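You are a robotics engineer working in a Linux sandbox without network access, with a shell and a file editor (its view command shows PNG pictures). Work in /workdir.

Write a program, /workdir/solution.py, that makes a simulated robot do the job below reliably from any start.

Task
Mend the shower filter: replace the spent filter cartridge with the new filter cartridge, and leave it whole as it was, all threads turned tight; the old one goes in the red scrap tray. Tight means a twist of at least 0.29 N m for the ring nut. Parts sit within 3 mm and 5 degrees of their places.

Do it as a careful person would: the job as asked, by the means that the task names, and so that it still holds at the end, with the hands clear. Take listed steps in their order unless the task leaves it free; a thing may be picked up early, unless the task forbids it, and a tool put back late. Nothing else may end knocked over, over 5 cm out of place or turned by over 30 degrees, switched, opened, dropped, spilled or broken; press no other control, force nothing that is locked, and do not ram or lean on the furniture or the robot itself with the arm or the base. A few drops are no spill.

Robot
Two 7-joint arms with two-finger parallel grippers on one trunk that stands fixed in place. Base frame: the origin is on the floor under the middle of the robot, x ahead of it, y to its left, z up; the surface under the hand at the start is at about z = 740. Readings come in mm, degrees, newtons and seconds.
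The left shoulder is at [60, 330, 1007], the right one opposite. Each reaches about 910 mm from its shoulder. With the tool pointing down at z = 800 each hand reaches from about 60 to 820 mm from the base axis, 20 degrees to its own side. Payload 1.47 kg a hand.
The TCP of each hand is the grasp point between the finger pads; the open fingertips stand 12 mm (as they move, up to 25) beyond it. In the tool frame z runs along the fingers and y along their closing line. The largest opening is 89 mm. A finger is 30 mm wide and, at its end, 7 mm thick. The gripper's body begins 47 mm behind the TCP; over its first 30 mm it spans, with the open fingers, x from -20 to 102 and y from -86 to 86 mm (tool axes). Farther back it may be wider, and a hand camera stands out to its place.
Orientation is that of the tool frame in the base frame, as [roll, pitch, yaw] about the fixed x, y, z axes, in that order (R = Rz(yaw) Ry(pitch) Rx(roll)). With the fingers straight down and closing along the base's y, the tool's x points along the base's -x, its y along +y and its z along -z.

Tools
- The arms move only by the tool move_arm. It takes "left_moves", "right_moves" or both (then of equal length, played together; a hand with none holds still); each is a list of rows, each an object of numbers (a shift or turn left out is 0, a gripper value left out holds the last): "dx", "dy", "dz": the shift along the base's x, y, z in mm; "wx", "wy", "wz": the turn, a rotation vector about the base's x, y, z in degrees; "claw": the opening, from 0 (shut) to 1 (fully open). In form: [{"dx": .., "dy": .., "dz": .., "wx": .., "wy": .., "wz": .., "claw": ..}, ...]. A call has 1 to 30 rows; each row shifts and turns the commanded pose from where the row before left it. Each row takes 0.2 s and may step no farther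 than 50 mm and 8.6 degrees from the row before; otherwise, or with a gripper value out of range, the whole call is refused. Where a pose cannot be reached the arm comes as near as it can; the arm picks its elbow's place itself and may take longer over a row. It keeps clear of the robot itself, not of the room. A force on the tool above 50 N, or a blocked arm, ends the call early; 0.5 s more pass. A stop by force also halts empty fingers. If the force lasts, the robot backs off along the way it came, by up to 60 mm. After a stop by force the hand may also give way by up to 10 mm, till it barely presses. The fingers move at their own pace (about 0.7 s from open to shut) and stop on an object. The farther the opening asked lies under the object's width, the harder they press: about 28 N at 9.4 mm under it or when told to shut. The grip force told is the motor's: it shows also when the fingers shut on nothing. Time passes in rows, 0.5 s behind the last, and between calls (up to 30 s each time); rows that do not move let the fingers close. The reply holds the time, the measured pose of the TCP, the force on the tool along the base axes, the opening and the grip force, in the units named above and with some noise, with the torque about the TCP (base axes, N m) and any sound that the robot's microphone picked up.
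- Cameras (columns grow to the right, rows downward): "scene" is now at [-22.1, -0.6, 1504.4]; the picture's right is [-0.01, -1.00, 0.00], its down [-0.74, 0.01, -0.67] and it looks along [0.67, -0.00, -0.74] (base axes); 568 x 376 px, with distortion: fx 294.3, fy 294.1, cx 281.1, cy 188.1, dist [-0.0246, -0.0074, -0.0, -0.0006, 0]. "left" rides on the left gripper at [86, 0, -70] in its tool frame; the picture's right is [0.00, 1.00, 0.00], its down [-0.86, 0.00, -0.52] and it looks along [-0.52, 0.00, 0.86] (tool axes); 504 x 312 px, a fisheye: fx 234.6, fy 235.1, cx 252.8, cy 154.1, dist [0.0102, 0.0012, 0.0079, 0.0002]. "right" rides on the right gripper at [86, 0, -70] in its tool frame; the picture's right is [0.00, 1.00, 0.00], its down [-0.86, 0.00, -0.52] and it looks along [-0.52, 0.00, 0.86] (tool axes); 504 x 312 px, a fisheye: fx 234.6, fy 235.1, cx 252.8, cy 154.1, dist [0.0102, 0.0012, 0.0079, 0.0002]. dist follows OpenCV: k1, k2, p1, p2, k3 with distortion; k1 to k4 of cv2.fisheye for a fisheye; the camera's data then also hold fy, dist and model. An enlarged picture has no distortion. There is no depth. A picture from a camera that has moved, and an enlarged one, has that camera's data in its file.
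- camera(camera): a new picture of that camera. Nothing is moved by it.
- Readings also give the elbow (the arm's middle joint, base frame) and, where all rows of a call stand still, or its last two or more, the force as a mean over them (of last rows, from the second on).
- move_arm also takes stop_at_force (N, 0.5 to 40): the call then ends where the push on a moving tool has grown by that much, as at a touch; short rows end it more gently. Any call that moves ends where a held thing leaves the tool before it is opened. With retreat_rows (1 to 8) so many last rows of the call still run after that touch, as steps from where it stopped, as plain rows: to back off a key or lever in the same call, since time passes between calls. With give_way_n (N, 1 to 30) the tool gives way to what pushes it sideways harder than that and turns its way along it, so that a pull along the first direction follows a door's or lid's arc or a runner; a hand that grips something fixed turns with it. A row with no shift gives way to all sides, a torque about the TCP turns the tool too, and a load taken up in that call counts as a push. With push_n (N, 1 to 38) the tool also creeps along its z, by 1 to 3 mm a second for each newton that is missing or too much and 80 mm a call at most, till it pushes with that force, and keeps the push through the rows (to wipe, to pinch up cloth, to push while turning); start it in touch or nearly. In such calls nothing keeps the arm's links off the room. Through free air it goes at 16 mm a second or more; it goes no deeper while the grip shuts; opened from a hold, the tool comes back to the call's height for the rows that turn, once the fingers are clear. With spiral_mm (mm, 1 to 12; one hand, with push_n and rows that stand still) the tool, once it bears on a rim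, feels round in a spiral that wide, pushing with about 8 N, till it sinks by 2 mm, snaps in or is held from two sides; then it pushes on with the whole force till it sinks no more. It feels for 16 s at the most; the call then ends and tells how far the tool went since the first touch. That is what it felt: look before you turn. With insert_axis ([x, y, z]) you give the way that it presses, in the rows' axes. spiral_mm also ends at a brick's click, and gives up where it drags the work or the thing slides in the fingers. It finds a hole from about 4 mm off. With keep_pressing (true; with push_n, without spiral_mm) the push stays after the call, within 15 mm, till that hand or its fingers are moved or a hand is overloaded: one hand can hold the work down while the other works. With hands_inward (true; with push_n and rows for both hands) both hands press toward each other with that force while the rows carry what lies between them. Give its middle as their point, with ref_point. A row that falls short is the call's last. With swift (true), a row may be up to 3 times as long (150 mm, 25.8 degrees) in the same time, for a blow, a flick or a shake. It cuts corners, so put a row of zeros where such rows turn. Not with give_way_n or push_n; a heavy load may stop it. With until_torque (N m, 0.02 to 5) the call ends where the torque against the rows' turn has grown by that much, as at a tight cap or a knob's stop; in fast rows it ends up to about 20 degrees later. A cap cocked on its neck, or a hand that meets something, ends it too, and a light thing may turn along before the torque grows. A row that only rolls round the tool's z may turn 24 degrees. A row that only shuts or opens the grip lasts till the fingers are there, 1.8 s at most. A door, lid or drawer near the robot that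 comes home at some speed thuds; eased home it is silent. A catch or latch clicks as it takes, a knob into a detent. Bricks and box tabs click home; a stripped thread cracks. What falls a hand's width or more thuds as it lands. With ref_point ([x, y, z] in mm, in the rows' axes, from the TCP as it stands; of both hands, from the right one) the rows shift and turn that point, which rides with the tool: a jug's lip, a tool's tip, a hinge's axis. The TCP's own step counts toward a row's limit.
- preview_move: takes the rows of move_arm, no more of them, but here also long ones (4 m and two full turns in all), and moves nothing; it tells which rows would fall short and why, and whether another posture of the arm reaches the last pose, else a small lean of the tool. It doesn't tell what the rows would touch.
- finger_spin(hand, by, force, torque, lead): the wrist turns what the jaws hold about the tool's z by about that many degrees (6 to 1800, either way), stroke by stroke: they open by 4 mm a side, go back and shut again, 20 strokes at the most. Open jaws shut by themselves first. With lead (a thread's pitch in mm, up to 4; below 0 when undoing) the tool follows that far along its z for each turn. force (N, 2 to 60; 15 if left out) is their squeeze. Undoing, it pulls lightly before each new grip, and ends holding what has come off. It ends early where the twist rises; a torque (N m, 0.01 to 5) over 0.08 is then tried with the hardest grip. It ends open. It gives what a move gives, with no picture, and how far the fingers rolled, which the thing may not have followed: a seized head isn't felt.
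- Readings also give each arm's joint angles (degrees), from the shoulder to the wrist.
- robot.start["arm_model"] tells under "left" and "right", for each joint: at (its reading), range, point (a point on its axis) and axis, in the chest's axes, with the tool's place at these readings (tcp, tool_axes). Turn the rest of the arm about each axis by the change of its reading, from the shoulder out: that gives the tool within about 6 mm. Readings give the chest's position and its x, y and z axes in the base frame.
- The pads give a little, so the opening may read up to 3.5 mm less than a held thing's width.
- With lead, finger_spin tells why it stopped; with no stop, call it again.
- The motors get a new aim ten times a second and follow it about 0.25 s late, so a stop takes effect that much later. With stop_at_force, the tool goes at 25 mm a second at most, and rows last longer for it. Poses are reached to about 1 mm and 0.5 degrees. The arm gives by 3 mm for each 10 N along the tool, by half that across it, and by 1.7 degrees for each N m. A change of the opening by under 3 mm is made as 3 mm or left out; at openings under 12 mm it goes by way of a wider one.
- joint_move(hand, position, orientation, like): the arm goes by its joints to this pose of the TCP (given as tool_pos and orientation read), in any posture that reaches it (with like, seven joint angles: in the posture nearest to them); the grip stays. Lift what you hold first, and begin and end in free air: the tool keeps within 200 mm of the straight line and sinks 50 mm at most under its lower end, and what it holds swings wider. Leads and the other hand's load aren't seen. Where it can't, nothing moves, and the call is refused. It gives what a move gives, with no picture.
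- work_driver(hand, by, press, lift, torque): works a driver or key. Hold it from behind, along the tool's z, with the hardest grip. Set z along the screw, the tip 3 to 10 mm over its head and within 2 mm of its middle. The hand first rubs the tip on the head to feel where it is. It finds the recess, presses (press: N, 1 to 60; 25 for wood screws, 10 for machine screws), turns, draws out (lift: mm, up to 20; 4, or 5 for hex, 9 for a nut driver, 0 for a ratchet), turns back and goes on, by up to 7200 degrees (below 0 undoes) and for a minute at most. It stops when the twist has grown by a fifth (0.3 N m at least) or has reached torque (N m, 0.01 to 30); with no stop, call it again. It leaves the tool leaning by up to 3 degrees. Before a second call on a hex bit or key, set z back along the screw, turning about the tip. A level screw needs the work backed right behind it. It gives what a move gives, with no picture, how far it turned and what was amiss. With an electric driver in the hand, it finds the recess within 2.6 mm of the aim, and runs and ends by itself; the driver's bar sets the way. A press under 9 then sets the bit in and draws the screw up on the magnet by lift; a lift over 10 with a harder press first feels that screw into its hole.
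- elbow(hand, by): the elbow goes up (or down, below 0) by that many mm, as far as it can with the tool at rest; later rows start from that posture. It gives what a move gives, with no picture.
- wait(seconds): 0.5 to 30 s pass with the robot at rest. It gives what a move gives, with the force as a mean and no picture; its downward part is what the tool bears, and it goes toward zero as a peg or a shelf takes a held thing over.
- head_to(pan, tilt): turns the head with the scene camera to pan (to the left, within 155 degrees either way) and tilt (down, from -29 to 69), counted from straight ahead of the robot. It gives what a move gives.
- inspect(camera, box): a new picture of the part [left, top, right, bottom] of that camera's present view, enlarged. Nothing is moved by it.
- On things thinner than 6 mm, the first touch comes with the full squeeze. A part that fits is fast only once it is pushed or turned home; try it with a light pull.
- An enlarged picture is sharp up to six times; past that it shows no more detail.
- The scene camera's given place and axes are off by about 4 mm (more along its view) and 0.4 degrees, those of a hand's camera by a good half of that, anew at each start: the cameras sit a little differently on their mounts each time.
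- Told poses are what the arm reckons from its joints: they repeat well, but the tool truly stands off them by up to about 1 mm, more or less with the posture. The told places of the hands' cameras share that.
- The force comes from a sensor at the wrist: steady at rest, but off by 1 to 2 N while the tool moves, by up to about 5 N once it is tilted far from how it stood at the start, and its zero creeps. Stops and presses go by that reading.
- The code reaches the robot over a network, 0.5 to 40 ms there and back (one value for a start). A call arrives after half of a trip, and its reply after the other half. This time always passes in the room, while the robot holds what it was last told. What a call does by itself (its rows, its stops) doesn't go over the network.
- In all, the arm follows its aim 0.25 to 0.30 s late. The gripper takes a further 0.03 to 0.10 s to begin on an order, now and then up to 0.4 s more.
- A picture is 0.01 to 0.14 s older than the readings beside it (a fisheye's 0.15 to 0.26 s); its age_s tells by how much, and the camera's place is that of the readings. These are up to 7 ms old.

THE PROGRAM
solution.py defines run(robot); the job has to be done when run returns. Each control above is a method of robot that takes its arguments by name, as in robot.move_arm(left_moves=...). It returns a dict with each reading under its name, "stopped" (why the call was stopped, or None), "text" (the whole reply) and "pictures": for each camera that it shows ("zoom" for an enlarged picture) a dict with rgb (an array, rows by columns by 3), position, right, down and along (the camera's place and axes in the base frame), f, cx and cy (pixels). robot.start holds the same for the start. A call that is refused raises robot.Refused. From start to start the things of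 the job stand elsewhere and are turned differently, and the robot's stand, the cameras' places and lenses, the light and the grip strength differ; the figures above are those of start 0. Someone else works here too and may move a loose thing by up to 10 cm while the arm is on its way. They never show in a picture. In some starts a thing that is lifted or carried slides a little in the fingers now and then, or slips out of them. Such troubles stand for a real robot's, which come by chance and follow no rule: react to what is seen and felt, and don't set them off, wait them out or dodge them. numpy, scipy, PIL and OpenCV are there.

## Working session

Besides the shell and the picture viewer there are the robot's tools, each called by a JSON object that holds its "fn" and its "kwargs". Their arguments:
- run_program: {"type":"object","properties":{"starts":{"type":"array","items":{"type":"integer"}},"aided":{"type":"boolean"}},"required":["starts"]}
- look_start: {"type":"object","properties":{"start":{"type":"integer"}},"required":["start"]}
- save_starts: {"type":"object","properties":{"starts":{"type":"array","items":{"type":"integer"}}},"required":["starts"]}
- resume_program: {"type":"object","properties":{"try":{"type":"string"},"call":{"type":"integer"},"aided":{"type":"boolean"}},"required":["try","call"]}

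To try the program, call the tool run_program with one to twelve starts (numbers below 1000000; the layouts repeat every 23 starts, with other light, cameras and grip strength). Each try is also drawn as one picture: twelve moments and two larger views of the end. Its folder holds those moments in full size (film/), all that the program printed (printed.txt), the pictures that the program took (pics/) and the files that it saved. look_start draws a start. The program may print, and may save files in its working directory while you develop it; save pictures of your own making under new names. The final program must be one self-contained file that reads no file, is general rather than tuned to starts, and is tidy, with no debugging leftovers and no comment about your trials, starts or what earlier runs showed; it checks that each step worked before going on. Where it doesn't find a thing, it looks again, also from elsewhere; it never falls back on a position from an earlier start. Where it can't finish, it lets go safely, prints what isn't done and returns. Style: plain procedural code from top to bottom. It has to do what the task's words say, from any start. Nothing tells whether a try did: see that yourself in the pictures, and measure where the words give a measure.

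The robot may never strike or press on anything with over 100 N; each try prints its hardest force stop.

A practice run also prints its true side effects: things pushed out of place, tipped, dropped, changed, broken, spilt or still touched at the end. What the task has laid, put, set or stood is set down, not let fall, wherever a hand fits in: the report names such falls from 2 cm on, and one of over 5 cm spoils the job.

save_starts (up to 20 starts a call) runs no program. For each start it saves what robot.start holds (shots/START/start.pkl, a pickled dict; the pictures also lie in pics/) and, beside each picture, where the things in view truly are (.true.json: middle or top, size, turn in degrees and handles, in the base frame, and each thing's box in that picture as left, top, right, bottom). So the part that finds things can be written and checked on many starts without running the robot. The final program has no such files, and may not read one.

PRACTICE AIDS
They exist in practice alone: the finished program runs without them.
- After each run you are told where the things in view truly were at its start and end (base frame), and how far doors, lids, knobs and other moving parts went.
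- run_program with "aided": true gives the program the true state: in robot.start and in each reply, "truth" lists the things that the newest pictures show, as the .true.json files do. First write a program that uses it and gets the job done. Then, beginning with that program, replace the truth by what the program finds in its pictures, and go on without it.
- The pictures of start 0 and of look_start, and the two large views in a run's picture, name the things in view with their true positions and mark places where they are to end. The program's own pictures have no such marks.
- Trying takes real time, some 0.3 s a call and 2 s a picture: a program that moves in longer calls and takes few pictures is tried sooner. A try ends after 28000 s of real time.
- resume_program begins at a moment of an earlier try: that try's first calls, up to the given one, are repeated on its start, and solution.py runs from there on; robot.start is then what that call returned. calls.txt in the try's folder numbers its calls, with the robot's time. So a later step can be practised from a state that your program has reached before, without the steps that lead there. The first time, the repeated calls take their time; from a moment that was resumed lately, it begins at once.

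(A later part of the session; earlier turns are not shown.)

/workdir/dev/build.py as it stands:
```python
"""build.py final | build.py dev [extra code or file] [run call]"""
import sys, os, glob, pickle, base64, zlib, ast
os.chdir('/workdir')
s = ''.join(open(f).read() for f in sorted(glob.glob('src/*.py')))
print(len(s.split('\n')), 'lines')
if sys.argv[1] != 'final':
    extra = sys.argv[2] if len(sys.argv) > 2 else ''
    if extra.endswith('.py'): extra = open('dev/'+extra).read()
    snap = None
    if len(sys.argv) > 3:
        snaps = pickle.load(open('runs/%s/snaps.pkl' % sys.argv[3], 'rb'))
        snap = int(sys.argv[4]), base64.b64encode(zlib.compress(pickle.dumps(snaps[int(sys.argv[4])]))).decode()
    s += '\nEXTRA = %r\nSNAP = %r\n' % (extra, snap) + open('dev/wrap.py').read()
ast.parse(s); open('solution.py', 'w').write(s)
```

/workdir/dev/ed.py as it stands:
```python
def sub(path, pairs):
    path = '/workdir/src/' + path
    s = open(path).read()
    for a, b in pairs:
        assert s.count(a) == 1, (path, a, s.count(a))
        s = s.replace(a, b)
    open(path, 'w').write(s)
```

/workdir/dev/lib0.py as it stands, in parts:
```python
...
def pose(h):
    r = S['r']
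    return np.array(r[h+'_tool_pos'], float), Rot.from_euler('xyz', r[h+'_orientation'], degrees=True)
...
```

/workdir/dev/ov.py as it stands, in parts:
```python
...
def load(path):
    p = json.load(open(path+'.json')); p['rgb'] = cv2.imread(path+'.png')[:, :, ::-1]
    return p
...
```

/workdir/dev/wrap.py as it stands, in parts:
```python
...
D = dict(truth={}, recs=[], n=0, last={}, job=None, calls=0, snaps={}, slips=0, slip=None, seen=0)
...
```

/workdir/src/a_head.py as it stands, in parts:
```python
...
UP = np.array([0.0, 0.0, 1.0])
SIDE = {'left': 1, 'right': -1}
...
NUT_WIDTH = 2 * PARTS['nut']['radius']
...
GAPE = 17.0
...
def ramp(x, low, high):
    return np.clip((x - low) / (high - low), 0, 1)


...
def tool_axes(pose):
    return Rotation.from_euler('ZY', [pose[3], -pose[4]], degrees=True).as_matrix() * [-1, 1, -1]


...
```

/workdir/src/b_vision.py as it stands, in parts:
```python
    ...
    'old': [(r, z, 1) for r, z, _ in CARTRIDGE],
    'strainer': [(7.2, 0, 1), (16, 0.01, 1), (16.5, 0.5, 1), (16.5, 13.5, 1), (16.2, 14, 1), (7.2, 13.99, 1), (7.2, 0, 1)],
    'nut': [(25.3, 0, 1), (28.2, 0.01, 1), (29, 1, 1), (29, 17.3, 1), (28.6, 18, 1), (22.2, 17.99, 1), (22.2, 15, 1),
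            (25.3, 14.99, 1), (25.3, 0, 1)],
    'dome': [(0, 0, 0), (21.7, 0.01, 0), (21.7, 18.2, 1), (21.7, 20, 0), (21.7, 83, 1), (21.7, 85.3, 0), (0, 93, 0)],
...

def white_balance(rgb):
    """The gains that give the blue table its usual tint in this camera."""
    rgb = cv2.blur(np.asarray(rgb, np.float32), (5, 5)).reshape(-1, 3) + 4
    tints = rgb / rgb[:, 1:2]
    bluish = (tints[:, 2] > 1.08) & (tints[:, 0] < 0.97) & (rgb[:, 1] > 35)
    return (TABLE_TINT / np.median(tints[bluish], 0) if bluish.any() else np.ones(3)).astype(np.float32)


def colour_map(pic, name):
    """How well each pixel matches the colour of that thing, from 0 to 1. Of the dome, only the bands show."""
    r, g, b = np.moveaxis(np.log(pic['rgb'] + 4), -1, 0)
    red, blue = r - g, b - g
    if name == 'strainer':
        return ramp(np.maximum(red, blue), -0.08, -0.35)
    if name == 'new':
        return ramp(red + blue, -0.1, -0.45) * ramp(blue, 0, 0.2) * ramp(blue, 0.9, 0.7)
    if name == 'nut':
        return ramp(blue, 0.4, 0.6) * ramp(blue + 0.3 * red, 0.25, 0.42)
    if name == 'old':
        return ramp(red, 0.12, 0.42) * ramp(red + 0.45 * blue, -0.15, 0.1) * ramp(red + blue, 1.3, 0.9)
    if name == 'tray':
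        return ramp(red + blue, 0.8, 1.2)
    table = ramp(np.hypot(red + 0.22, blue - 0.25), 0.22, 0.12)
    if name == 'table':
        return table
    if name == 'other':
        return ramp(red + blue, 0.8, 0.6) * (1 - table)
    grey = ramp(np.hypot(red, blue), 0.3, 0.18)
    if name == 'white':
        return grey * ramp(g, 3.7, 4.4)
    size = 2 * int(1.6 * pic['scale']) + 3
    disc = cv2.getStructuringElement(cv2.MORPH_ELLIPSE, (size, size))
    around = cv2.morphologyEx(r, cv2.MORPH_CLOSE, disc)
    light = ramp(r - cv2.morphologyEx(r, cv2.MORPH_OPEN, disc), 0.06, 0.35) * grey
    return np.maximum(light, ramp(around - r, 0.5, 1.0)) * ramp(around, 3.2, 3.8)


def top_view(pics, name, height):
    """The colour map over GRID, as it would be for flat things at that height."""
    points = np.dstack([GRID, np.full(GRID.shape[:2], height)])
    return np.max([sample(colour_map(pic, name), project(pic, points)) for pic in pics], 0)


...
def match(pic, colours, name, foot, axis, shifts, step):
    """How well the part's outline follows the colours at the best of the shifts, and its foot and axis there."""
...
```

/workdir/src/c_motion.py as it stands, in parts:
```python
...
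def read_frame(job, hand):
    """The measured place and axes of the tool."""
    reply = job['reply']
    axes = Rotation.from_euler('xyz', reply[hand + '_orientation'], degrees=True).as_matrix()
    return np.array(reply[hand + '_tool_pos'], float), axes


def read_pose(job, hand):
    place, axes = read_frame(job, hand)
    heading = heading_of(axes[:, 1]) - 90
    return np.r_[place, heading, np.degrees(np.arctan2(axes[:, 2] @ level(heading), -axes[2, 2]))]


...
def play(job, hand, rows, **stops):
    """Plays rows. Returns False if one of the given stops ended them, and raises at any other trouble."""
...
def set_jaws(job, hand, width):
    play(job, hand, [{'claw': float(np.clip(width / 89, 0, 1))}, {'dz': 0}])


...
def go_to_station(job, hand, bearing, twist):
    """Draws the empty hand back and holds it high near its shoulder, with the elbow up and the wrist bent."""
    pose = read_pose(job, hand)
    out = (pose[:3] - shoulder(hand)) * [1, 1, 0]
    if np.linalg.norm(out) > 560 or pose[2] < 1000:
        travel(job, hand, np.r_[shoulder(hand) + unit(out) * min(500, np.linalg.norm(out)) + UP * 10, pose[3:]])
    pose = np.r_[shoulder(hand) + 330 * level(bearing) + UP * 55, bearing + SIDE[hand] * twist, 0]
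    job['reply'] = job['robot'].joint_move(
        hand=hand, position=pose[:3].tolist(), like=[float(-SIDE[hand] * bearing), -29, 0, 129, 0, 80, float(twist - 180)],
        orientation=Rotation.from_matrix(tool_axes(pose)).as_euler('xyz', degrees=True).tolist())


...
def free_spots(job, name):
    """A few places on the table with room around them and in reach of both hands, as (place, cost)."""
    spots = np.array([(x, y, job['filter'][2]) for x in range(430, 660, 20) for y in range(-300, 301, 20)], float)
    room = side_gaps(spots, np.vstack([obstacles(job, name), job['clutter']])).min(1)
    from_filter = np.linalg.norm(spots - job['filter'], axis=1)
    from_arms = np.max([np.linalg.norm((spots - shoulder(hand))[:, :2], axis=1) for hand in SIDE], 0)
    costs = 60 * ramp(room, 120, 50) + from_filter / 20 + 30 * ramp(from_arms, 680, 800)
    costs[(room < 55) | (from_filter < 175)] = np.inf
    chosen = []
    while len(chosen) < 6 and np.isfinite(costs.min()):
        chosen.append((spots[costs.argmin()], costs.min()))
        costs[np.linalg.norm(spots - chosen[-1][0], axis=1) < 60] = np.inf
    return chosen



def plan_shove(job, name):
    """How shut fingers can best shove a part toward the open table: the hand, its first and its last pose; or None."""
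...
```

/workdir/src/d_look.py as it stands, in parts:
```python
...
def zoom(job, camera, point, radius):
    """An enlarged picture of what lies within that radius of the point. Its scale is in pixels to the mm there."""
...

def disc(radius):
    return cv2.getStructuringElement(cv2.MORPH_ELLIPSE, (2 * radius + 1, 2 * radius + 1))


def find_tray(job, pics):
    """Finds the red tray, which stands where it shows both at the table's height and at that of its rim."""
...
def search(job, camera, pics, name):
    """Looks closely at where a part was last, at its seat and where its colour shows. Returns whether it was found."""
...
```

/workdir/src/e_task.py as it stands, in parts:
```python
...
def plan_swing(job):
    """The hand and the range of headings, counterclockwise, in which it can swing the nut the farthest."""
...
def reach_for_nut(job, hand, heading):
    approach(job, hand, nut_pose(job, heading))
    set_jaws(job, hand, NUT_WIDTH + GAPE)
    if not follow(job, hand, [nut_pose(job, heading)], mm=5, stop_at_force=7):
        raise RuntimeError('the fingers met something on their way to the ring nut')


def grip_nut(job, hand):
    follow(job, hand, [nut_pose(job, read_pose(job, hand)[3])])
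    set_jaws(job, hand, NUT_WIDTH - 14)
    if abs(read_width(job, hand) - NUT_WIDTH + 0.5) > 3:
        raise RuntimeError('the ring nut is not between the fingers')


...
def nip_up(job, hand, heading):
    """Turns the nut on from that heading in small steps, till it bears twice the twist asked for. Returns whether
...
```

```bash
cd /workdir && cat dev/x_chat.py; cat > dev/x_break.py <<'EOF'
def work(job):
    hand, first, last = plan_swing(job)
    reach_for_nut(job, hand, first)
    def many():
        values = []
        for rows in (1, 2, 3) * 3:
            play(job, hand, [{'dz': 0}] * rows)
            arm = (read_frame(job, hand)[0] - job['filter']) / 1000
            values.append(job['reply'][hand + '_ft_torque'][2] + np.cross(arm, job['reply'][hand + '_wrist_force'])[2])
        return np.sort(values)
    z = many().mean()
    grip_nut(job, hand)
    print('Done zero %.2f' % z, ' '.join('%.2f' % v for v in many() - z))
    for i in range(16):
        pivot = (job['filter'] - read_frame(job, hand)[0]) * [1, 1, 0]
        play(job, hand, [{'wz': 0.5 if i < 10 else 1.5}] * 2 + [{'dz': 0}], ref_point=pivot.tolist())
        v = many() - z
        zoom(job, hand, job['filter'] + UP * 45, 40)
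        print('Done %.1f nut %s:' % (read_pose(job, hand)[3] - first, D['last'].get('ring nut', {}).get('turn')), ' '.join('%.2f' % x for x in v))
EOF
python3 dev/build.py dev x_break.py 040_start28 743; python3 - <<'EOF'
import pickle
r = pickle.load(open('/workdir/runs/040_start28/recs.pkl','rb'))
print(r[-4]['truth'].get('ring nut'))
EOF
```

```text
def run(robot):
    job = dict(robot=robot, reply=robot.start, held=None, tray=np.array([748., 110, 744]), clutter=np.zeros((0, 4)), parts={},
               filter=np.array([708.2, -150.6, 740]), thread='tight', main='right', setbacks=0, parked={'left'},
               dice=np.random.default_rng(0))
    place_filter(job, job['filter'])
    hand = 'right'
    def series(tag, n=12):
        a = []
        for i in range(n):
            play(job, hand, [{'dz': 0}]*(1+i%3)); a.append(job['reply'][hand+'_ft_torque'])
        a = np.array(a)
        print(tag, 'mean', a.mean(0).round(2), 'sd', a.std(0).round(2), np.round(job['reply'][hand+'_joint angles']), read_width(job, hand))
    follow(job, hand, [raised(read_pose(job, hand), 40)], mm=15)
    for lean, hold, twists in ((45, 20.5, (23, 40, 60, 80)), (45, 12, (23, 60)), (35, 20.5, (23, 60)), (55, 14, (23, 60))):
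        for twist in twists:
            pose = grip_pose('nut', job['parts']['nut'], twisted(hand, job['filter'], twist), lean, hold)
            if hold < 20: pose[:3] += 6*level(pose[3])
            s = strain(job, hand, pose, jaw_points('nut'), obstacles(job, 'nut'))
            if not np.isfinite(s): print('no', lean, hold, twist); continue
            job['parked'].add(hand)
            approach(job, hand, pose); set_jaws(job, hand, 75)
            follow(job, hand, [pose], mm=5, stop_at_force=7)
            set_jaws(job, hand, 44)
            series(f'{lean} {hold} {twist}')
            set_jaws(job, hand, 75)
            follow(job, hand, [raised(read_pose(job, hand), 40)], mm=15)
1311 lines
{'name': 'ring nut', 'centre': [658.0, 0.0, 785.0], 'size': [58.0, 58.0, 18.0], 'yaw': -42.0, 'tilt': 0, 'foot_top_z': [776.0, 794.0]}
```

```bash
cd /workdir && sed -i "s/get('turn')/get('yaw')/" dev/x_break.py && python3 dev/build.py dev x_break.py 040_start28 743
```

```text
1311 lines
```

{"fn": "resume_program", "kwargs": {"try": "040_start28", "call": 743, "aided": true}}

```text
start 28: the program ran to its end; ended at 1440 s after 199 calls; force stops 0; side effects: sf ring is still touched; picture: runs/041_start28/film.png
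truly, at the start (base frame, mm): new filter cartridge middle [619.0, -207.0, 776.0], turned -156.0 degrees; strainer ring middle [658.0, 0.0, 862.0], turned -90.0 degrees; clear filter dome middle [658.0, 0.0, 832.0], turned -90.0 degrees; ring nut middle [658.0, 0.0, 785.0], turned -90.0 degrees; spent filter cartridge middle [658.0, 0.0, 829.0], turned -90.0 degrees; scrap top [698.0, 260.0, 744.0], turned -90.0 degrees
truly, at the end (base frame, mm): new filter cartridge middle [659.0, 0.0, 829.0], turned -131.0 degrees; strainer ring middle [659.0, -1.0, 862.0], turned -90.0 degrees; clear filter dome middle [658.0, -1.0, 832.0], turned -87.0 degrees; ring nut middle [658.0, 0.0, 785.0], turned -12.0 degrees; spent filter cartridge middle [700.0, 259.0, 780.0], turned -65.0 degrees; scrap top [698.0, 260.0, 744.0], turned -90.0 degrees; shower filter leaflet middle [827.0, -54.0, 873.0], turned -84.0 degrees; red scrap tray middle [698.0, 260.0, 752.0], turned -90.0 degrees
Done zero -0.06 -0.62 -0.56 -0.28 -0.14 -0.08 -0.05 0.22 0.28 0.33
Done 0.1 nut -41.0: -0.78 -0.74 -0.72 -0.37 -0.36 -0.20 -0.20 -0.19 0.16
Done 1.4 nut -40.0: -0.72 -0.69 -0.35 -0.29 -0.16 -0.16 -0.14 -0.09 0.24
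Done 2.5 nut -38.0: -0.65 -0.57 -0.21 -0.18 -0.08 -0.04 -0.02 0.36 0.38
Done 3.7 nut -36.0: -0.55 -0.52 -0.48 -0.18 -0.11 -0.03 0.08 0.21 0.60
Done 4.9 nut -35.0: -0.49 -0.48 -0.14 -0.10 -0.10 0.17 0.55 0.56 0.58
Done 5.6 nut -34.0: -0.60 -0.54 -0.48 -0.12 -0.09 0.18 0.19 0.56 0.58
Done 6.7 nut -33.0: -0.31 -0.26 -0.02 0.04 0.04 0.06 0.10 0.35 0.44
Done 7.7 nut -32.0: -0.17 -0.16 -0.15 -0.15 -0.04 0.16 0.17 0.28 0.29
Done 8.5 nut -31.0: -0.12 -0.11 -0.03 -0.02 -0.02 0.13 0.13 0.22 0.24
Done 9.8 nut -30.0: -0.06 -0.06 -0.06 -0.01 0.00 0.01 0.12 0.17 0.18
Done 12.4 nut -27.0: 0.01 0.02 0.03 0.04 0.04 0.04 0.05 0.05 0.06
Done 15.5 nut -24.0: 0.03 0.04 0.05 0.07 0.08 0.08 0.11 0.11 0.12
Done 19.0 nut -21.0: 0.04 0.05 0.06 0.06 0.07 0.07 0.08 0.08 0.09
Done 21.5 nut -18.0: 0.04 0.06 0.06 0.07 0.08 0.08 0.08 0.09 0.10
Done 24.6 nut -15.0: 0.05 0.07 0.10 0.10 0.11 0.12 0.13 0.14 0.14
Done 27.8 nut -12.0: 0.03 0.04 0.04 0.05 0.05 0.05 0.05 0.07 0.07
Done: the cartridge is replaced and the ring nut is tight.
END t=1440 cpu=1 made slips=0
```

```bash
cd /workdir && grep -n -E " 11(0[5-9]|1[0-9]|2[0-3])\.[0-9]" runs/040_start28/calls.txt | cut -c1-160; head -3 runs/040_start28/calls.txt | cut -c1-200
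```

```text
598:598 1105.2 s move_arm
599:599 1106.2 s move_arm
600:600 1107.3 s move_arm
601:601 1112.3 s move_arm
602:602 1113.5 s move_arm
603:603 1115.9 s move_arm
604:604 1116.8 s move_arm
605:605 1118.2 s move_arm
606:606 1119.0 s move_arm
607:607 1120.2 s move_arm
608:608 1121.9 s move_arm
609:609 1122.7 s move_arm
610:610 1123.6 s move_arm
1 2.5 s joint_move
2 5.1 s joint_move
3 5.1 s inspect
```

```bash
cd /workdir && cat > dev/x_nip.py <<'EOF'
def yaw(job, hand):
    zoom(job, hand, job['filter'] + UP * 45, 10)
    return D['last'].get('ring nut', {}).get('yaw')
def many(job, hand):
    values = []
    for rows in (1, 2, 3) * 4:
        play(job, hand, [{'dz': 0}] * rows)
        arm = (read_frame(job, hand)[0] - job['filter']) / 1000
        values.append(job['reply'][hand + '_ft_torque'][2] + np.cross(arm, job['reply'][hand + '_wrist_force'])[2])
    return np.array(values)
def read_twist(job, hand):
    y0 = yaw(job, hand); v = many(job, hand)
    print('Done %.1f n %d %d:' % (read_pose(job, hand)[3], y0, yaw(job, hand)), ' '.join('%d' % (100*x) for x in v))
    return sorted(v)[-3]
def work(job):
    hand, first, last = plan_swing(job)
    print('Done', nip_up(job, hand, last), yaw(job, hand))
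    for i in range(3):
        grip_nut(job, hand); read_twist(job, hand); set_jaws(job, hand, NUT_WIDTH + GAPE); print('Done released', yaw(job, hand))
EOF
python3 dev/build.py dev x_nip.py 040_start28 743
```

```text
1311 lines
```

{"fn": "resume_program", "kwargs": {"try": "040_start28", "call": 607, "aided": true}}

```text
start 28: the program ran to its end; ended at 1287 s after 193 calls; force stops 0; side effects: none; picture: runs/042_start28/film.png
truly, at the start (base frame, mm): new filter cartridge middle [619.0, -207.0, 776.0], turned -156.0 degrees; strainer ring middle [658.0, 0.0, 862.0], turned -90.0 degrees; clear filter dome middle [658.0, 0.0, 832.0], turned -90.0 degrees; ring nut middle [658.0, 0.0, 785.0], turned -90.0 degrees; spent filter cartridge middle [658.0, 0.0, 829.0], turned -90.0 degrees; scrap top [698.0, 260.0, 744.0], turned -90.0 degrees
truly, at the end (base frame, mm): new filter cartridge middle [659.0, 0.0, 829.0], turned -131.0 degrees; strainer ring middle [659.0, -1.0, 862.0], turned -90.0 degrees; clear filter dome middle [659.0, 0.0, 832.0], turned -87.0 degrees; ring nut middle [658.0, 0.0, 785.0], turned -40.0 degrees; spent filter cartridge middle [700.0, 259.0, 780.0], turned -65.0 degrees; scrap top [698.0, 260.0, 744.0], turned -90.0 degrees; shower filter leaflet middle [827.0, -54.0, 873.0], turned -84.0 degrees; red scrap tray middle [698.0, 260.0, 752.0], turned -90.0 degrees
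Done 26.3 n -33 -33: -5 -4 -3 -4 -1 -4 -3 -5 -5 -4 -4 -6
Done 59.0 n -33 -33: -3 -2 -2 -2 -2 -1 -2 -1 -1 -2 -1 -1
Done 56.3 n -35 -36: 21 20 -19 2 30 8 0 30 6 -24 -1 5
Done 53.3 n -37 -37: 51 23 37 -4 -24 9 29 -10 -30 2 25 -35
Done 50.2 n -37 -37: 32 2 -8 27 -12 -34 25 22 -13 -36 0 23
Done 46.9 n -37 -37: 16 -6 -40 -20 12 -15 -49 -26 8 -16 -49 7
Done 43.9 n -37 -37: 21 11 0 0 -14 6 -48 -24 2 -19 -48 -26
Done 41.3 n -37 -37: 57 56 16 -50 -10 52 14 -53 -11 -11 54 -52
Done 38.6 n -39 -40: 72 41 -41 -1 74 30 -4 72 30 -44 -5 73
Done True -40.0
Done 38.6 n -40 -40: -1 -49 15 0 -48 15 0 -47 -2 -49 15 -1
Done released -40.0
Done 38.3 n -40 -40: -49 15 64 -2 -49 19 66 -2 -49 18 -1 -48
Done released -40.0
Done 38.1 n -40 -40: 7 -32 40 12 -27 2 44 14 -24 4 44 15
Done released -40.0
Done: the cartridge is replaced and the ring nut is tight.
END t=1287 cpu=1 made slips=0
```

```bash
cd /workdir && awk 'length > 120 {print FILENAME": "FNR": "length}' src/*.py; grep -n "'table')" src/b_vision.py src/d_look.py | head; grep -n "colour_map(\|top_view(" src/*.py; python3 -m pyflakes --version; python3 -m pycodestyle --version
```

```text
src/b_vision.py: 11: 123
src/c_motion.py: 154: 123
src/b_vision.py:41:def colour_map(pic, name):
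src/b_vision.py:70:def top_view(pics, name, height):
src/b_vision.py:73:    return np.max([sample(colour_map(pic, name), project(pic, points)) for pic in pics], 0)
src/b_vision.py:121:    return np.dstack([colour_map(pic, name), colour_map(pic, 'white')])
src/d_look.py:98:    stacked = np.prod([cv2.GaussianBlur(top_view(pics, name, TABLE_GUESS + height), (0, 0), 4)
src/d_look.py:142:    red = np.minimum(top_view(pics, 'tray', table), top_view(pics, 'tray', table + 24))
src/d_look.py:155:    covered = top_view(pics, 'other', job['filter'][2]) > 0.5
src/d_look.py:167:    strength = cv2.GaussianBlur(top_view(pics, name, height) * job['open'], (0, 0), 4)
python3.13: No module named pyflakes
python3.13: No module named pycodestyle
```

```bash
cd /workdir/dev && cat > /tmp/p2.py <<'EOF'
from ed import sub
sub('b_vision.py', [
('''    'strainer': [(7.2, 0, 1), (16, 0.01, 1), (16.5, 0.5, 1), (16.5, 13.5, 1), (16.2, 14, 1), (7.2, 13.99, 1), (7.2, 0, 1)],
''', '''    'strainer': [(7.2, 0, 1), (16, 0.01, 1), (16.5, 0.5, 1), (16.5, 13.5, 1), (16.2, 14, 1), (7.2, 13.99, 1),
                 (7.2, 0, 1)],
'''),
('''    table = ramp(np.hypot(red + 0.22, blue - 0.25), 0.22, 0.12)
    if name == 'table':
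        return table
    if name == 'other':
        return ramp(red + blue, 0.8, 0.6) * (1 - table)
''', '''    if name == 'clutter':
        return ramp(red + blue, 0.8, 0.6) * ramp(np.hypot(red + 0.22, blue - 0.25), 0.12, 0.22)
'''),
('''    size = 2 * int(1.6 * pic['scale']) + 3
    disc = cv2.getStructuringElement(cv2.MORPH_ELLIPSE, (size, size))
    around = cv2.morphologyEx(r, cv2.MORPH_CLOSE, disc)
    light = ramp(r - cv2.morphologyEx(r, cv2.MORPH_OPEN, disc), 0.06, 0.35) * grey
''', '''    band = disc(int(1.6 * pic['scale']) + 1)
    around = cv2.morphologyEx(r, cv2.MORPH_CLOSE, band)
    light = ramp(r - cv2.morphologyEx(r, cv2.MORPH_OPEN, band), 0.06, 0.35) * grey
'''),
('''def white_balance(rgb):''', '''def disc(radius):
    return cv2.getStructuringElement(cv2.MORPH_ELLIPSE, (2 * radius + 1, 2 * radius + 1))


def white_balance(rgb):'''),
])
sub('d_look.py', [
('''def disc(radius):
    return cv2.getStructuringElement(cv2.MORPH_ELLIPSE, (2 * radius + 1, 2 * radius + 1))


''', ''),
("top_view(pics, 'other',", "top_view(pics, 'clutter',"),
])
sub('c_motion.py', [
('''    job['reply'] = job['robot'].joint_move(
        hand=hand, position=pose[:3].tolist(), like=[float(-SIDE[hand] * bearing), -29, 0, 129, 0, 80, float(twist - 180)],
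        orientation=Rotation.from_matrix(tool_axes(pose)).as_euler('xyz', degrees=True).tolist())
''', '''    orientation = Rotation.from_matrix(tool_axes(pose)).as_euler('xyz', degrees=True)
    job['reply'] = job['robot'].joint_move(hand=hand, position=pose[:3].tolist(), orientation=orientation.tolist(),
                                           like=[float(-SIDE[hand] * bearing), -29, 0, 129, 0, 80, float(twist - 180)])
'''),
("    return chosen\n\n\n\ndef plan_shove", "    return chosen\n\n\ndef plan_shove"),
])
EOF
PYTHONPATH=. python3 /tmp/p2.py && cd .. && awk 'length > 120 {print FILENAME": "FNR": "length}' src/*.py; python3 dev/build.py dev
```

```text
1307 lines
```

{"fn": "run_program", "kwargs": {"starts": [34,35,36,37,38,39,40,41,42,43,44,45], "aided": true}}

```text
start 34: the program ran to its end; ended at 1152 s after 626 calls; force stops 0; side effects: none; picture: runs/043_start34/film.png
truly, at the start (base frame, mm): new filter cartridge middle [560.0, 57.0, 776.0], turned 28.0 degrees; strainer ring middle [658.0, 100.0, 862.0], turned -90.0 degrees; clear filter dome middle [658.0, 100.0, 832.0], turned -90.0 degrees; ring nut middle [658.0, 100.0, 785.0], turned -90.0 degrees; spent filter cartridge middle [658.0, 100.0, 829.0], turned -90.0 degrees; scrap top [698.0, 360.0, 744.0], turned -90.0 degrees
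truly, at the end (base frame, mm): new filter cartridge middle [658.0, 100.0, 829.0], turned 35.0 degrees; strainer ring middle [657.0, 100.0, 862.0], turned -89.0 degrees; clear filter dome middle [658.0, 100.0, 832.0], turned -90.0 degrees; ring nut middle [658.0, 100.0, 785.0], turned -99.0 degrees; spent filter cartridge middle [700.0, 362.0, 780.0], turned -66.0 degrees; scrap top [698.0, 360.0, 744.0], turned -90.0 degrees
Done: the cartridge is replaced and the ring nut is tight.
END t=1152 cpu=35 made slips=0

start 35: the program ran to its end; ended at 1202 s after 674 calls; force stops 0; side effects: none; picture: runs/043_start35/film.png
truly, at the start (base frame, mm): new filter cartridge middle [749.0, -31.0, 776.0], turned -149.0 degrees; strainer ring middle [658.0, -100.0, 862.0], turned -90.0 degrees; clear filter dome middle [658.0, -100.0, 832.0], turned -90.0 degrees; ring nut middle [658.0, -100.0, 785.0], turned -90.0 degrees; spent filter cartridge middle [658.0, -100.0, 829.0], turned -90.0 degrees; scrap top [698.0, 160.0, 744.0], turned -90.0 degrees
truly, at the end (base frame, mm): new filter cartridge middle [658.0, -100.0, 829.0], turned -162.0 degrees; strainer ring middle [658.0, -99.0, 862.0], turned -90.0 degrees; clear filter dome middle [658.0, -100.0, 832.0], turned -90.0 degrees; ring nut middle [658.0, -100.0, 785.0], turned -3.0 degrees; spent filter cartridge middle [701.0, 162.0, 780.0], turned -69.0 degrees; scrap top [698.0, 160.0, 744.0], turned -90.0 degrees
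Done: the cartridge is replaced and the ring nut is tight.
END t=1202 cpu=35 made slips=0

start 36: the program ran to its end; ended at 1205 s after 670 calls; force stops 0; side effects: none; picture: runs/043_start36/film.png
truly, at the start (base frame, mm): new filter cartridge middle [623.0, -231.0, 776.0], turned 154.0 degrees; strainer ring middle [658.0, 0.0, 862.0], turned -90.0 degrees; clear filter dome middle [658.0, 0.0, 832.0], turned -90.0 degrees; ring nut middle [658.0, 0.0, 785.0], turned -90.0 degrees; spent filter cartridge middle [658.0, 0.0, 829.0], turned -90.0 degrees; scrap top [698.0, 260.0, 744.0], turned -90.0 degrees
truly, at the end (base frame, mm): new filter cartridge middle [658.0, 1.0, 829.0], turned -177.0 degrees; strainer ring middle [658.0, 1.0, 862.0], turned -88.0 degrees; clear filter dome middle [658.0, 0.0, 832.0], turned -92.0 degrees; ring nut middle [658.0, 0.0, 785.0], turned -48.0 degrees; spent filter cartridge middle [697.0, 263.0, 780.0], turned -67.0 degrees; scrap top [698.0, 260.0, 744.0], turned -90.0 degrees
Done: the cartridge is replaced and the ring nut is tight.
END t=1205 cpu=36 made slips=0

start 37: the program ran to its end; ended at 1251 s after 711 calls; force stops 0; side effects: none; picture: runs/043_start37/film.png
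truly, at the start (base frame, mm): new filter cartridge middle [571.0, -159.0, 776.0], turned 0.0 degrees; strainer ring middle [708.0, -150.0, 862.0], turned -90.0 degrees; clear filter dome middle [708.0, -150.0, 832.0], turned -90.0 degrees; ring nut middle [708.0, -150.0, 785.0], turned -90.0 degrees; spent filter cartridge middle [708.0, -150.0, 829.0], turned -90.0 degrees; scrap top [748.0, 110.0, 744.0], turned -90.0 degrees
truly, at the end (base frame, mm): new filter cartridge middle [708.0, -150.0, 829.0], turned -2.0 degrees; strainer ring middle [708.0, -150.0, 862.0], turned -84.0 degrees; clear filter dome middle [708.0, -150.0, 832.0], turned -64.0 degrees; ring nut middle [708.0, -150.0, 785.0], turned -95.0 degrees; spent filter cartridge middle [751.0, 112.0, 780.0], turned -60.0 degrees; scrap top [748.0, 110.0, 744.0], turned -90.0 degrees
Done: the cartridge is replaced and the ring nut is tight.
END t=1251 cpu=36 made slips=0

start 38: the program ran to its end; ended at 1209 s after 684 calls; force stops 0; side effects: none; picture: runs/043_start38/film.png
truly, at the start (base frame, mm): new filter cartridge middle [537.0, 53.0, 776.0], turned -108.0 degrees; strainer ring middle [658.0, 0.0, 862.0], turned -90.0 degrees; clear filter dome middle [658.0, 0.0, 832.0], turned -90.0 degrees; ring nut middle [658.0, 0.0, 785.0], turned -90.0 degrees; spent filter cartridge middle [658.0, 0.0, 829.0], turned -90.0 degrees; scrap top [698.0, 260.0, 744.0], turned -90.0 degrees
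truly, at the end (base frame, mm): new filter cartridge middle [658.0, 0.0, 829.0], turned -108.0 degrees; strainer ring middle [658.0, -1.0, 862.0], turned -90.0 degrees; clear filter dome middle [659.0, 0.0, 832.0], turned -90.0 degrees; ring nut middle [658.0, 0.0, 785.0], turned -47.0 degrees; spent filter cartridge middle [699.0, 261.0, 780.0], turned -66.0 degrees; scrap top [698.0, 260.0, 744.0], turned -90.0 degrees
Done: the cartridge is replaced and the ring nut is tight.
END t=1209 cpu=34 made slips=0

start 39: the program ran to its end; ended at 1212 s after 674 calls; force stops 0; side effects: none; picture: runs/043_start39/film.png
truly, at the start (base frame, mm): new filter cartridge middle [625.0, -159.0, 776.0], turned 124.0 degrees; strainer ring middle [658.0, 0.0, 862.0], turned -90.0 degrees; clear filter dome middle [658.0, 0.0, 832.0], turned -90.0 degrees; ring nut middle [658.0, 0.0, 785.0], turned -90.0 degrees; spent filter cartridge middle [658.0, 0.0, 829.0], turned -90.0 degrees; scrap top [698.0, 260.0, 744.0], turned -90.0 degrees; red scrap tray middle [698.0, 260.0, 752.0], turned -90.0 degrees
truly, at the end (base frame, mm): new filter cartridge middle [658.0, 0.0, 829.0], turned 136.0 degrees; strainer ring middle [658.0, 0.0, 862.0], turned -91.0 degrees; clear filter dome middle [658.0, 1.0, 832.0], turned -88.0 degrees; ring nut middle [658.0, 0.0, 785.0], turned -1.0 degrees; spent filter cartridge middle [700.0, 264.0, 780.0], turned -67.0 degrees; scrap top [698.0, 260.0, 744.0], turned -90.0 degrees
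Done: the cartridge is replaced and the ring nut is tight.
END t=1211 cpu=36 made slips=0

start 40: the program ran to its end; ended at 1320 s after 766 calls; force stops 0; side effects: none; picture: runs/043_start40/film.png
truly, at the start (base frame, mm): new filter cartridge middle [731.0, -230.0, 776.0], turned -162.0 degrees; strainer ring middle [658.0, 0.0, 862.0], turned -90.0 degrees; clear filter dome middle [658.0, 0.0, 832.0], turned -90.0 degrees; ring nut middle [658.0, 0.0, 785.0], turned -90.0 degrees; spent filter cartridge middle [658.0, 0.0, 829.0], turned -90.0 degrees; scrap top [698.0, 260.0, 744.0], turned -90.0 degrees
truly, at the end (base frame, mm): new filter cartridge middle [658.0, 0.0, 829.0], turned -131.0 degrees; strainer ring middle [659.0, 0.0, 862.0], turned -60.0 degrees; clear filter dome middle [658.0, 0.0, 832.0], turned -104.0 degrees; ring nut middle [658.0, 0.0, 785.0], turned -42.0 degrees; spent filter cartridge middle [697.0, 261.0, 780.0], turned -68.0 degrees; scrap top [698.0, 260.0, 744.0], turned -90.0 degrees
Setback: the clear dome slipped out of the fingers.
Setback: the strainer ring is not between the fingers.
Done: the cartridge is replaced and the ring nut is tight.
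END t=1320 cpu=50 made slips=0

start 41: the program ran to its end; ended at 1198 s after 690 calls; force stops 0; side effects: none; picture: runs/043_start41/film.png
truly, at the start (base frame, mm): new filter cartridge middle [718.0, -63.0, 776.0], turned -156.0 degrees; strainer ring middle [658.0, 100.0, 862.0], turned -90.0 degrees; clear filter dome middle [658.0, 100.0, 832.0], turned -90.0 degrees; ring nut middle [658.0, 100.0, 785.0], turned -90.0 degrees; spent filter cartridge middle [658.0, 100.0, 829.0], turned -90.0 degrees; scrap top [698.0, 360.0, 744.0], turned -90.0 degrees
truly, at the end (base frame, mm): new filter cartridge middle [658.0, 100.0, 829.0], turned -139.0 degrees; strainer ring middle [657.0, 100.0, 862.0], turned -90.0 degrees; clear filter dome middle [658.0, 100.0, 832.0], turned -90.0 degrees; ring nut middle [658.0, 100.0, 785.0], turned 24.0 degrees; spent filter cartridge middle [700.0, 361.0, 780.0], turned -76.0 degrees; scrap top [698.0, 360.0, 744.0], turned -90.0 degrees
Done: the cartridge is replaced and the ring nut is tight.
END t=1198 cpu=34 made slips=0

start 42: the program ran to its end; ended at 1187 s after 661 calls; force stops 0; side effects: none; picture: runs/043_start42/film.png
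truly, at the start (base frame, mm): new filter cartridge middle [736.0, -369.0, 776.0], turned 14.0 degrees; strainer ring middle [658.0, -100.0, 862.0], turned -90.0 degrees; clear filter dome middle [658.0, -100.0, 832.0], turned -90.0 degrees; ring nut middle [658.0, -100.0, 785.0], turned -90.0 degrees; spent filter cartridge middle [658.0, -100.0, 829.0], turned -90.0 degrees; scrap top [698.0, 160.0, 744.0], turned -90.0 degrees; red scrap tray middle [698.0, 160.0, 752.0], turned -90.0 degrees
truly, at the end (base frame, mm): new filter cartridge middle [658.0, -100.0, 829.0], turned 39.0 degrees; strainer ring middle [659.0, -100.0, 862.0], turned -90.0 degrees; clear filter dome middle [659.0, -100.0, 832.0], turned -89.0 degrees; ring nut middle [658.0, -100.0, 785.0], turned -44.0 degrees; spent filter cartridge middle [700.0, 160.0, 780.0], turned -69.0 degrees; scrap top [698.0, 160.0, 744.0], turned -90.0 degrees
Done: the cartridge is replaced and the ring nut is tight.
END t=1187 cpu=36 made slips=0

start 43: the program ran to its end; ended at 1263 s after 718 calls; force stops 0; side effects: none; picture: runs/043_start43/film.png
truly, at the start (base frame, mm): new filter cartridge middle [602.0, -205.0, 776.0], turned -46.0 degrees; strainer ring middle [658.0, -100.0, 862.0], turned -90.0 degrees; clear filter dome middle [658.0, -100.0, 832.0], turned -90.0 degrees; ring nut middle [658.0, -100.0, 785.0], turned -90.0 degrees; spent filter cartridge middle [658.0, -100.0, 829.0], turned -90.0 degrees; scrap top [698.0, 160.0, 744.0], turned -90.0 degrees
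truly, at the end (base frame, mm): new filter cartridge middle [658.0, -99.0, 829.0], turned -38.0 degrees; strainer ring middle [657.0, -99.0, 862.0], turned -90.0 degrees; clear filter dome middle [658.0, -99.0, 832.0], turned -90.0 degrees; ring nut middle [658.0, -100.0, 785.0], turned -81.0 degrees; spent filter cartridge middle [700.0, 163.0, 780.0], turned -71.0 degrees; scrap top [698.0, 160.0, 744.0], turned -90.0 degrees
Done: the cartridge is replaced and the ring nut is tight.
END t=1263 cpu=36 made slips=0

start 44: the program ran to its end; ended at 1211 s after 668 calls; force stops 0; side effects: none; picture: runs/043_start44/film.png
truly, at the start (base frame, mm): new filter cartridge middle [622.0, -81.0, 776.0], turned 140.0 degrees; strainer ring middle [658.0, 50.0, 862.0], turned -90.0 degrees; clear filter dome middle [658.0, 50.0, 832.0], turned -90.0 degrees; ring nut middle [658.0, 50.0, 785.0], turned -90.0 degrees; spent filter cartridge middle [658.0, 50.0, 829.0], turned -90.0 degrees; scrap top [698.0, 310.0, 744.0], turned -90.0 degrees
truly, at the end (base frame, mm): new filter cartridge middle [658.0, 50.0, 829.0], turned 151.0 degrees; strainer ring middle [658.0, 49.0, 862.0], turned -89.0 degrees; clear filter dome middle [659.0, 50.0, 832.0], turned -90.0 degrees; ring nut middle [658.0, 50.0, 785.0], turned -85.0 degrees; spent filter cartridge middle [699.0, 312.0, 780.0], turned -67.0 degrees; scrap top [698.0, 310.0, 744.0], turned -90.0 degrees
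Done: the cartridge is replaced and the ring nut is tight.
END t=1210 cpu=36 made slips=0

start 45: the program ran to its end; ended at 1193 s after 681 calls; force stops 0; side effects: none; picture: runs/043_start45/film.png
truly, at the start (base frame, mm): new filter cartridge middle [662.0, -221.0, 776.0], turned 126.0 degrees; strainer ring middle [658.0, -100.0, 862.0], turned -90.0 degrees; clear filter dome middle [658.0, -100.0, 832.0], turned -90.0 degrees; ring nut middle [658.0, -100.0, 785.0], turned -90.0 degrees; spent filter cartridge middle [658.0, -100.0, 829.0], turned -90.0 degrees; scrap top [698.0, 160.0, 744.0], turned -90.0 degrees
truly, at the end (base frame, mm): new filter cartridge middle [658.0, -99.0, 829.0], turned 146.0 degrees; strainer ring middle [658.0, -99.0, 862.0], turned -91.0 degrees; clear filter dome middle [658.0, -101.0, 832.0], turned -89.0 degrees; ring nut middle [658.0, -100.0, 785.0], turned -73.0 degrees; spent filter cartridge middle [699.0, 157.0, 780.0], turned -73.0 degrees; scrap top [698.0, 160.0, 744.0], turned -90.0 degrees
Done: the cartridge is replaced and the ring nut is tight.
END t=1193 cpu=35 made slips=0
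```

```bash
cd /workdir; grep -n -B22 -A22 "not between" runs/043_start40/log.txt | cut -c1-190
```

```text
83-   #71 s ident new at [ 731. -233.  777.] seen 0.71 [ 730.5 -232.6  740.5] tilt 0 head 111 | true [731.0, -230.0, 776.0] tilt 0 err [-0.5 -2.6  0.5]
84-   #72 s ident strainer at [491. -59. 748.] seen 0.87 [488.5 -60.6 740.5] tilt 0 head -174 | true [491.0, -59.0, 747.0] tilt 0 err [-2.5 -1.6  0.5]
85-   #73 s ident dome at [530. 120. 787.] seen 0.72 [527.9 120.9 740.5] tilt 0 head 9 | true [530.0, 120.0, 786.0] tilt 0 err [-2.1  0.9  1. ]
86-   #74 s ident nut at [530. 120. 750.] seen 0.43 [527.4 121.5 740.5] tilt 0 head -164 | true [530.0, 121.0, 749.0] tilt 0 err [-2.6  0.5  0.5]
87-   tray [697.5 262.5 744.5] [698.0, 260.0, 744.0] {'old': 'tray', 'new': 'table', 'strainer': 'table', 'dome': 'table', 'nut': 'table'}
88-pick_up t=614 new right [ 723.7 -227.8  794.5  -34.7   35. ] twist 43 hold 42
89-   #75 r new seen 0.93 [ 731.  -230.5  740.5] tilt 0.0 moved [ 0.4  2.1 -0.1] | true [731.0, -230.0, 776.0] tilt 0 err [-0.  -0.5  0.5]
90-   #76 r new seen 0.61 [ 731.2 -230.9  740.8] tilt 0.0 moved [ 0.2 -0.4  0.2] | true [731.0, -230.0, 776.0] tilt 0 err [ 0.2 -0.9  0.8]
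91-   #77 r new seen 0.44 [ 731.7 -231.   758.4] tilt 0.1 moved [ 0. -0.  0.] | true [731.0, -230.0, 794.0] tilt 0 err [ 0.7 -0.9  0.4]
92-   #78 r new seen 0.38 [658.1  -0.8 823.5] tilt 0.2 moved [ 0.3 -0.4 -0.3] | true [657.0, 0.0, 859.0] tilt 0 err [ 1.2 -0.9  0.5]
93-lower t=643 [649.    0.7 847.3  -4.1  34.9] twist 33 now [649.    0.4 877.2  -4.   35.2] held [23.2 -0.4 49.4] False
94-let_go t=647 [649.5   1.1 847.2  -4.4  35.2]
95-   #79 r new seen 0.81 [658.1   0.6 793.7] tilt 0.3 moved [-0.8  0.5  0.2] | true [658.0, 1.0, 829.0] tilt 0 err [-0.1 -0.4  0.7]
96-== stock call 388 t=650 free
97-   #82 s ident old at [697. 261. 781.] seen 0.85 [699.4 265.4 740.5] tilt 0 head 105 | true [697.0, 261.0, 780.0] tilt 0 err [ 2.4  4.4 -3.5]
98-   #83 s ident strainer at [491. -59. 748.] seen 0.91 [488.4 -60.7 740.5] tilt 0 head 178 | true [491.0, -59.0, 747.0] tilt 0 err [-2.6 -1.7  0.5]
99-   #84 s ident dome at [530. 120. 787.] seen 0.73 [527.9 120.8 740.5] tilt 0 head 21 | true [530.0, 120.0, 786.0] tilt 0 err [-2.1  0.8  1. ]
100-   #85 s ident nut at [530. 120. 750.] seen 0.43 [527.6 121.5 740.5] tilt 0 head -161 | true [530.0, 121.0, 749.0] tilt 0 err [-2.4  0.5  0.5]
101-   tray [697.5 264.  744.5] [698.0, 260.0, 744.0] {'old': 'tray', 'new': 'filter', 'strainer': 'table', 'dome': 'table', 'nut': 'table'}
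102-pick_up t=656 strainer right [483.5 -56.4 773.  -20.9  35. ] twist 54 hold 20.5
103-   #86 r strainer seen 0.94 [491.1 -59.4 740.7] tilt 0.3 moved [-0.3 -0.1  0.1] | true [491.0, -59.0, 747.0] tilt 0 err [ 0.  -0.4  0.7]
104-   #87 r strainer seen 0.00 None | true [455.0, 5.0, 747.0] tilt 0
105:Setback: the strainer ring is not between the fingers.
106-== stock call 406 t=675 free
107-   #90 s ident old at [697. 261. 781.] seen 0.84 [699.5 265.3 740.5] tilt 0 head 107 | true [697.0, 261.0, 780.0] tilt 0 err [ 2.5  4.3 -3.5]
108-   #91 s ident strainer at [491. -59. 748.] seen 0.24 [449.4   1.8 740.5] tilt 0 head 41 | true [455.0, 5.0, 747.0] tilt 0 err [-5.6 -3.2  0.5]
109-   #92 s ident strainer at [987. 597. 763.] seen 0.35 [1015.4  606.4  740.5] tilt 0 head -137 | true [455.0, 5.0, 747.0] tilt 0 err [560.4 601.4   0.5]
110-   #93 s ident strainer at [444.   6. 763.] seen 0.89 [452.5   4.9 740.5] tilt 0 head 156 | true [455.0, 5.0, 747.0] tilt 0 err [-2.5 -0.1  0.5]
111-   #94 s ident dome at [530. 120. 787.] seen 0.71 [527.9 120.9 740.5] tilt 0 head 27 | true [530.0, 120.0, 786.0] tilt 0 err [-2.1  0.9  1. ]
112-   #95 s ident nut at [530. 120. 750.] seen 0.44 [527.6 121.6 740.5] tilt 0 head -138 | true [530.0, 121.0, 749.0] tilt 0 err [-2.4  0.6  0.5]
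113-   tray [697.5 264.  744.5] [698.0, 260.0, 744.0] {'old': 'tray', 'new': 'filter', 'strainer': 'table', 'dome': 'table', 'nut': 'table'}
114-pick_up t=681 strainer right [447.4  11.5 772.9 -52.5  35. ] twist 94 hold 20.5
115-   #96 r strainer seen 0.97 [455.9   5.6 740.7] tilt 0.0 moved [3.4 0.7 0.2] | true [455.0, 5.0, 747.0] tilt 0 err [0.9 0.6 0.7]
116-   #97 r strainer seen 1.00 [455.8   5.1 740.7] tilt 0.0 moved [-0.1 -0.5 -0. ] | true [455.0, 5.0, 747.0] tilt 0 err [0.8 0.1 0.7]
117-   #98 r strainer seen 0.70 [454.9   6.  759. ] tilt 0.4 moved [-0.6  0.5  0.5] | true [455.0, 6.0, 765.0] tilt 1 err [-0.1 -0.1  1. ]
118-   #99 r strainer seen 0.65 [659.   -0.3 882.9] tilt 0.4 moved [-0.1  0.4 -0.2] | true [659.0, 0.0, 889.0] tilt 0 err [-0.  -0.3  0.9]
119-lower t=708 [652.    2.3 887.7 -24.1  34.7] twist 53 now [652.    2.4 915.2 -24.1  34.6] held [12.8  0.2 30.2] False
120-let_go t=712 [652.2   2.2 888.  -24.2  35.1]
121-   #100 r strainer seen 0.95 [658.4  -0.2 855.8] tilt 0.4 moved [-0.1  0.3 -0.1] | true [659.0, 0.0, 862.0] tilt 0 err [-0.6 -0.2  0.8]
122-== stock call 436 t=715 free
123-   #103 s ident old at [697. 261. 781.] seen 0.82 [699.4 265.4 740.5] tilt 0 head 105 | true [697.0, 261.0, 780.0] tilt 0 err [ 2.4  4.4 -3.5]
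124-   #104 s ident dome at [530. 120. 787.] seen 0.73 [528.  120.9 740.5] tilt 0 head 25 | true [530.0, 120.0, 786.0] tilt 0 err [-2.   0.9  1. ]
125-   #105 s ident nut at [530. 120. 750.] seen 0.43 [527.4 121.5 740.5] tilt 0 head -166 | true [530.0, 121.0, 749.0] tilt 0 err [-2.6  0.5  0.5]
126-   tray [697.5 264.  744.5] [698.0, 260.0, 744.0] {'old': 'tray', 'new': 'filter', 'strainer': 'filter', 'dome': 'table', 'nut': 'table'}
127-pick_up t=720 dome right [520.7 118.5 804.2  10.8  45. ] twist 33 hold 54
```

```bash
cd /workdir && for d in runs/043_start*; do echo -n "$d: "; grep -A200 "^screw_on" $d/log.txt | grep -E "twist|stopped in row" | sed -E 's/.*t=([0-9]+) .*stopped in row ([0-9]+).*/r\2/; s/.*twist ([-0-9.]+) at.*/\1/' | tail -18 | tr '\n' ' '; echo; done; python3 - <<'EOF'
import re, glob, collections, numpy as np
S = collections.defaultdict(list)
for f in glob.glob('/workdir/runs/04[03]_start*/log.txt'):
    for l in open(f):
        m = re.match(r'\s+#(\d+) ([lr]) (\w+) seen ([\d.]+) (None|\[)', l)
        if m:
            e = re.search(r'err \[(.*)\]', l)
            e = np.array(e.group(1).split(), float) if e else np.full(3, np.nan)
            if int(m.group(1)) > 12: S[m.group(3)].append((float(m.group(4)), np.hypot(*e[:2]), abs(e[2]), f[14:26], m.group(1)))
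for k, v in S.items():
    print(k, len(v), 'lowest seen', [(x[0], x[3], x[4]) for x in sorted(v)[:4]])
    print('   worst xy', [(round(x[1],1), x[3], x[4]) for x in sorted(v, key=lambda x: -np.nan_to_num(x[1]))[:4]])
    print('   worst z', [(round(x[2],1), x[3], x[4]) for x in sorted(v, key=lambda x: -np.nan_to_num(x[2]))[:4]])
EOF
```

```text
runs/043_start34: r23 r2 0.09 0.01 0.66 
runs/043_start35: r26 r6 -0.10 -0.03 0.31 0.27 0.44 0.71 
runs/043_start36: r3 -0.06 -0.09 0.38 0.59 
runs/043_start37: r13 r5 -0.05 -0.06 0.17 -0.03 0.60 
runs/043_start38: r24 r3 0.06 0.09 0.27 0.86 
runs/043_start39: r2 0.21 0.10 0.52 0.86 
runs/043_start40: r13 r5 0.09 0.14 0.43 0.15 0.61 0.70 0.81 
runs/043_start41: r20 r3 -0.14 -0.17 0.06 0.04 0.16 0.28 0.47 
runs/043_start42: r5 0.10 0.11 0.16 0.39 0.85 
runs/043_start43: r27 r2 -0.03 -0.02 0.51 0.43 0.32 0.53 0.33 0.56 0.51 0.83 
runs/043_start44: r22 r2 0.00 0.00 0.56 0.54 0.58 0.62 
runs/043_start45: r27 r3 -0.03 -0.02 0.33 0.33 0.46 0.58 0.73 
nut 46 lowest seen [(0.45, '040_start28/', '99'), (0.45, '040_start28/', '17'), (0.45, '040_start31/', '16'), (0.46, '043_start41/', '95')]
   worst xy [(np.float64(2.1), '040_start31/', '98'), (np.float64(1.9), '040_start31/', '16'), (np.float64(1.8), '040_start31/', '97'), (np.float64(1.6), '043_start45/', '97')]
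   worst z [(np.float64(1.7), '043_start34/', '15'), (np.float64(1.6), '043_start34/', '95'), (np.float64(1.5), '043_start44/', '97'), (np.float64(1.4), '040_start28/', '17')]
dome 153 lowest seen [(0.6, '040_start28/', '81'), (0.6, '040_start28/', '23'), (0.62, '040_start31/', '22'), (0.65, '040_start31/', '80')]
   worst xy [(np.float64(2.3), '040_start31/', '81'), (np.float64(2.2), '043_start41/', '80'), (np.float64(1.9), '040_start31/', '24'), (np.float64(1.8), '043_start45/', '81')]
   worst z [(np.float64(2.0), '043_start34/', '80'), (np.float64(1.7), '043_start45/', '80'), (np.float64(1.7), '043_start44/', '81'), (np.float64(1.7), '043_start34/', '19')]
strainer 182 lowest seen [(0.0, '043_start40/', '87'), (0.59, '043_start40/', '54'), (0.63, '043_start42/', '70'), (0.63, '040_start28/', '36')]
   worst xy [(np.float64(2.5), '043_start43/', '69'), (np.float64(2.1), '043_start43/', '70'), (np.float64(2.1), '043_start43/', '34'), (np.float64(1.9), '040_start31/', '71')]
   worst z [(np.float64(1.7), '043_start45/', '35'), (np.float64(1.5), '043_start45/', '36'), (np.float64(1.5), '043_start45/', '67'), (np.float64(1.4), '043_start45/', '33')]
old 75 lowest seen [(0.4, '043_start39/', '48'), (0.41, '043_start43/', '46'), (0.42, '043_start44/', '47'), (0.42, '043_start35/', '47')]
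   worst xy [(np.float64(1.9), '043_start45/', '44'), (np.float64(1.8), '040_start31/', '47'), (np.float64(1.7), '043_start45/', '48'), (np.float64(1.7), '043_start45/', '47')]
   worst z [(np.float64(1.5), '043_start34/', '46'), (np.float64(1.4), '043_start38/', '43'), (np.float64(1.2), '043_start45/', '47'), (np.float64(1.2), '043_start34/', '45')]
new 75 lowest seen [(0.32, '040_start31/', '59'), (0.34, '043_start37/', '57'), (0.35, '043_start45/', '59'), (0.35, '043_start43/', '58')]
   worst xy [(np.float64(2.3), '040_start31/', '56'), (np.float64(2.2), '043_start43/', '58'), (np.float64(2.1), '040_start31/', '59'), (np.float64(2.0), '043_start43/', '59')]
   worst z [(np.float64(1.8), '043_start45/', '56'), (np.float64(1.8), '043_start45/', '58'), (np.float64(1.8), '043_start45/', '59'), (np.float64(1.6), '043_start45/', '60')]
```

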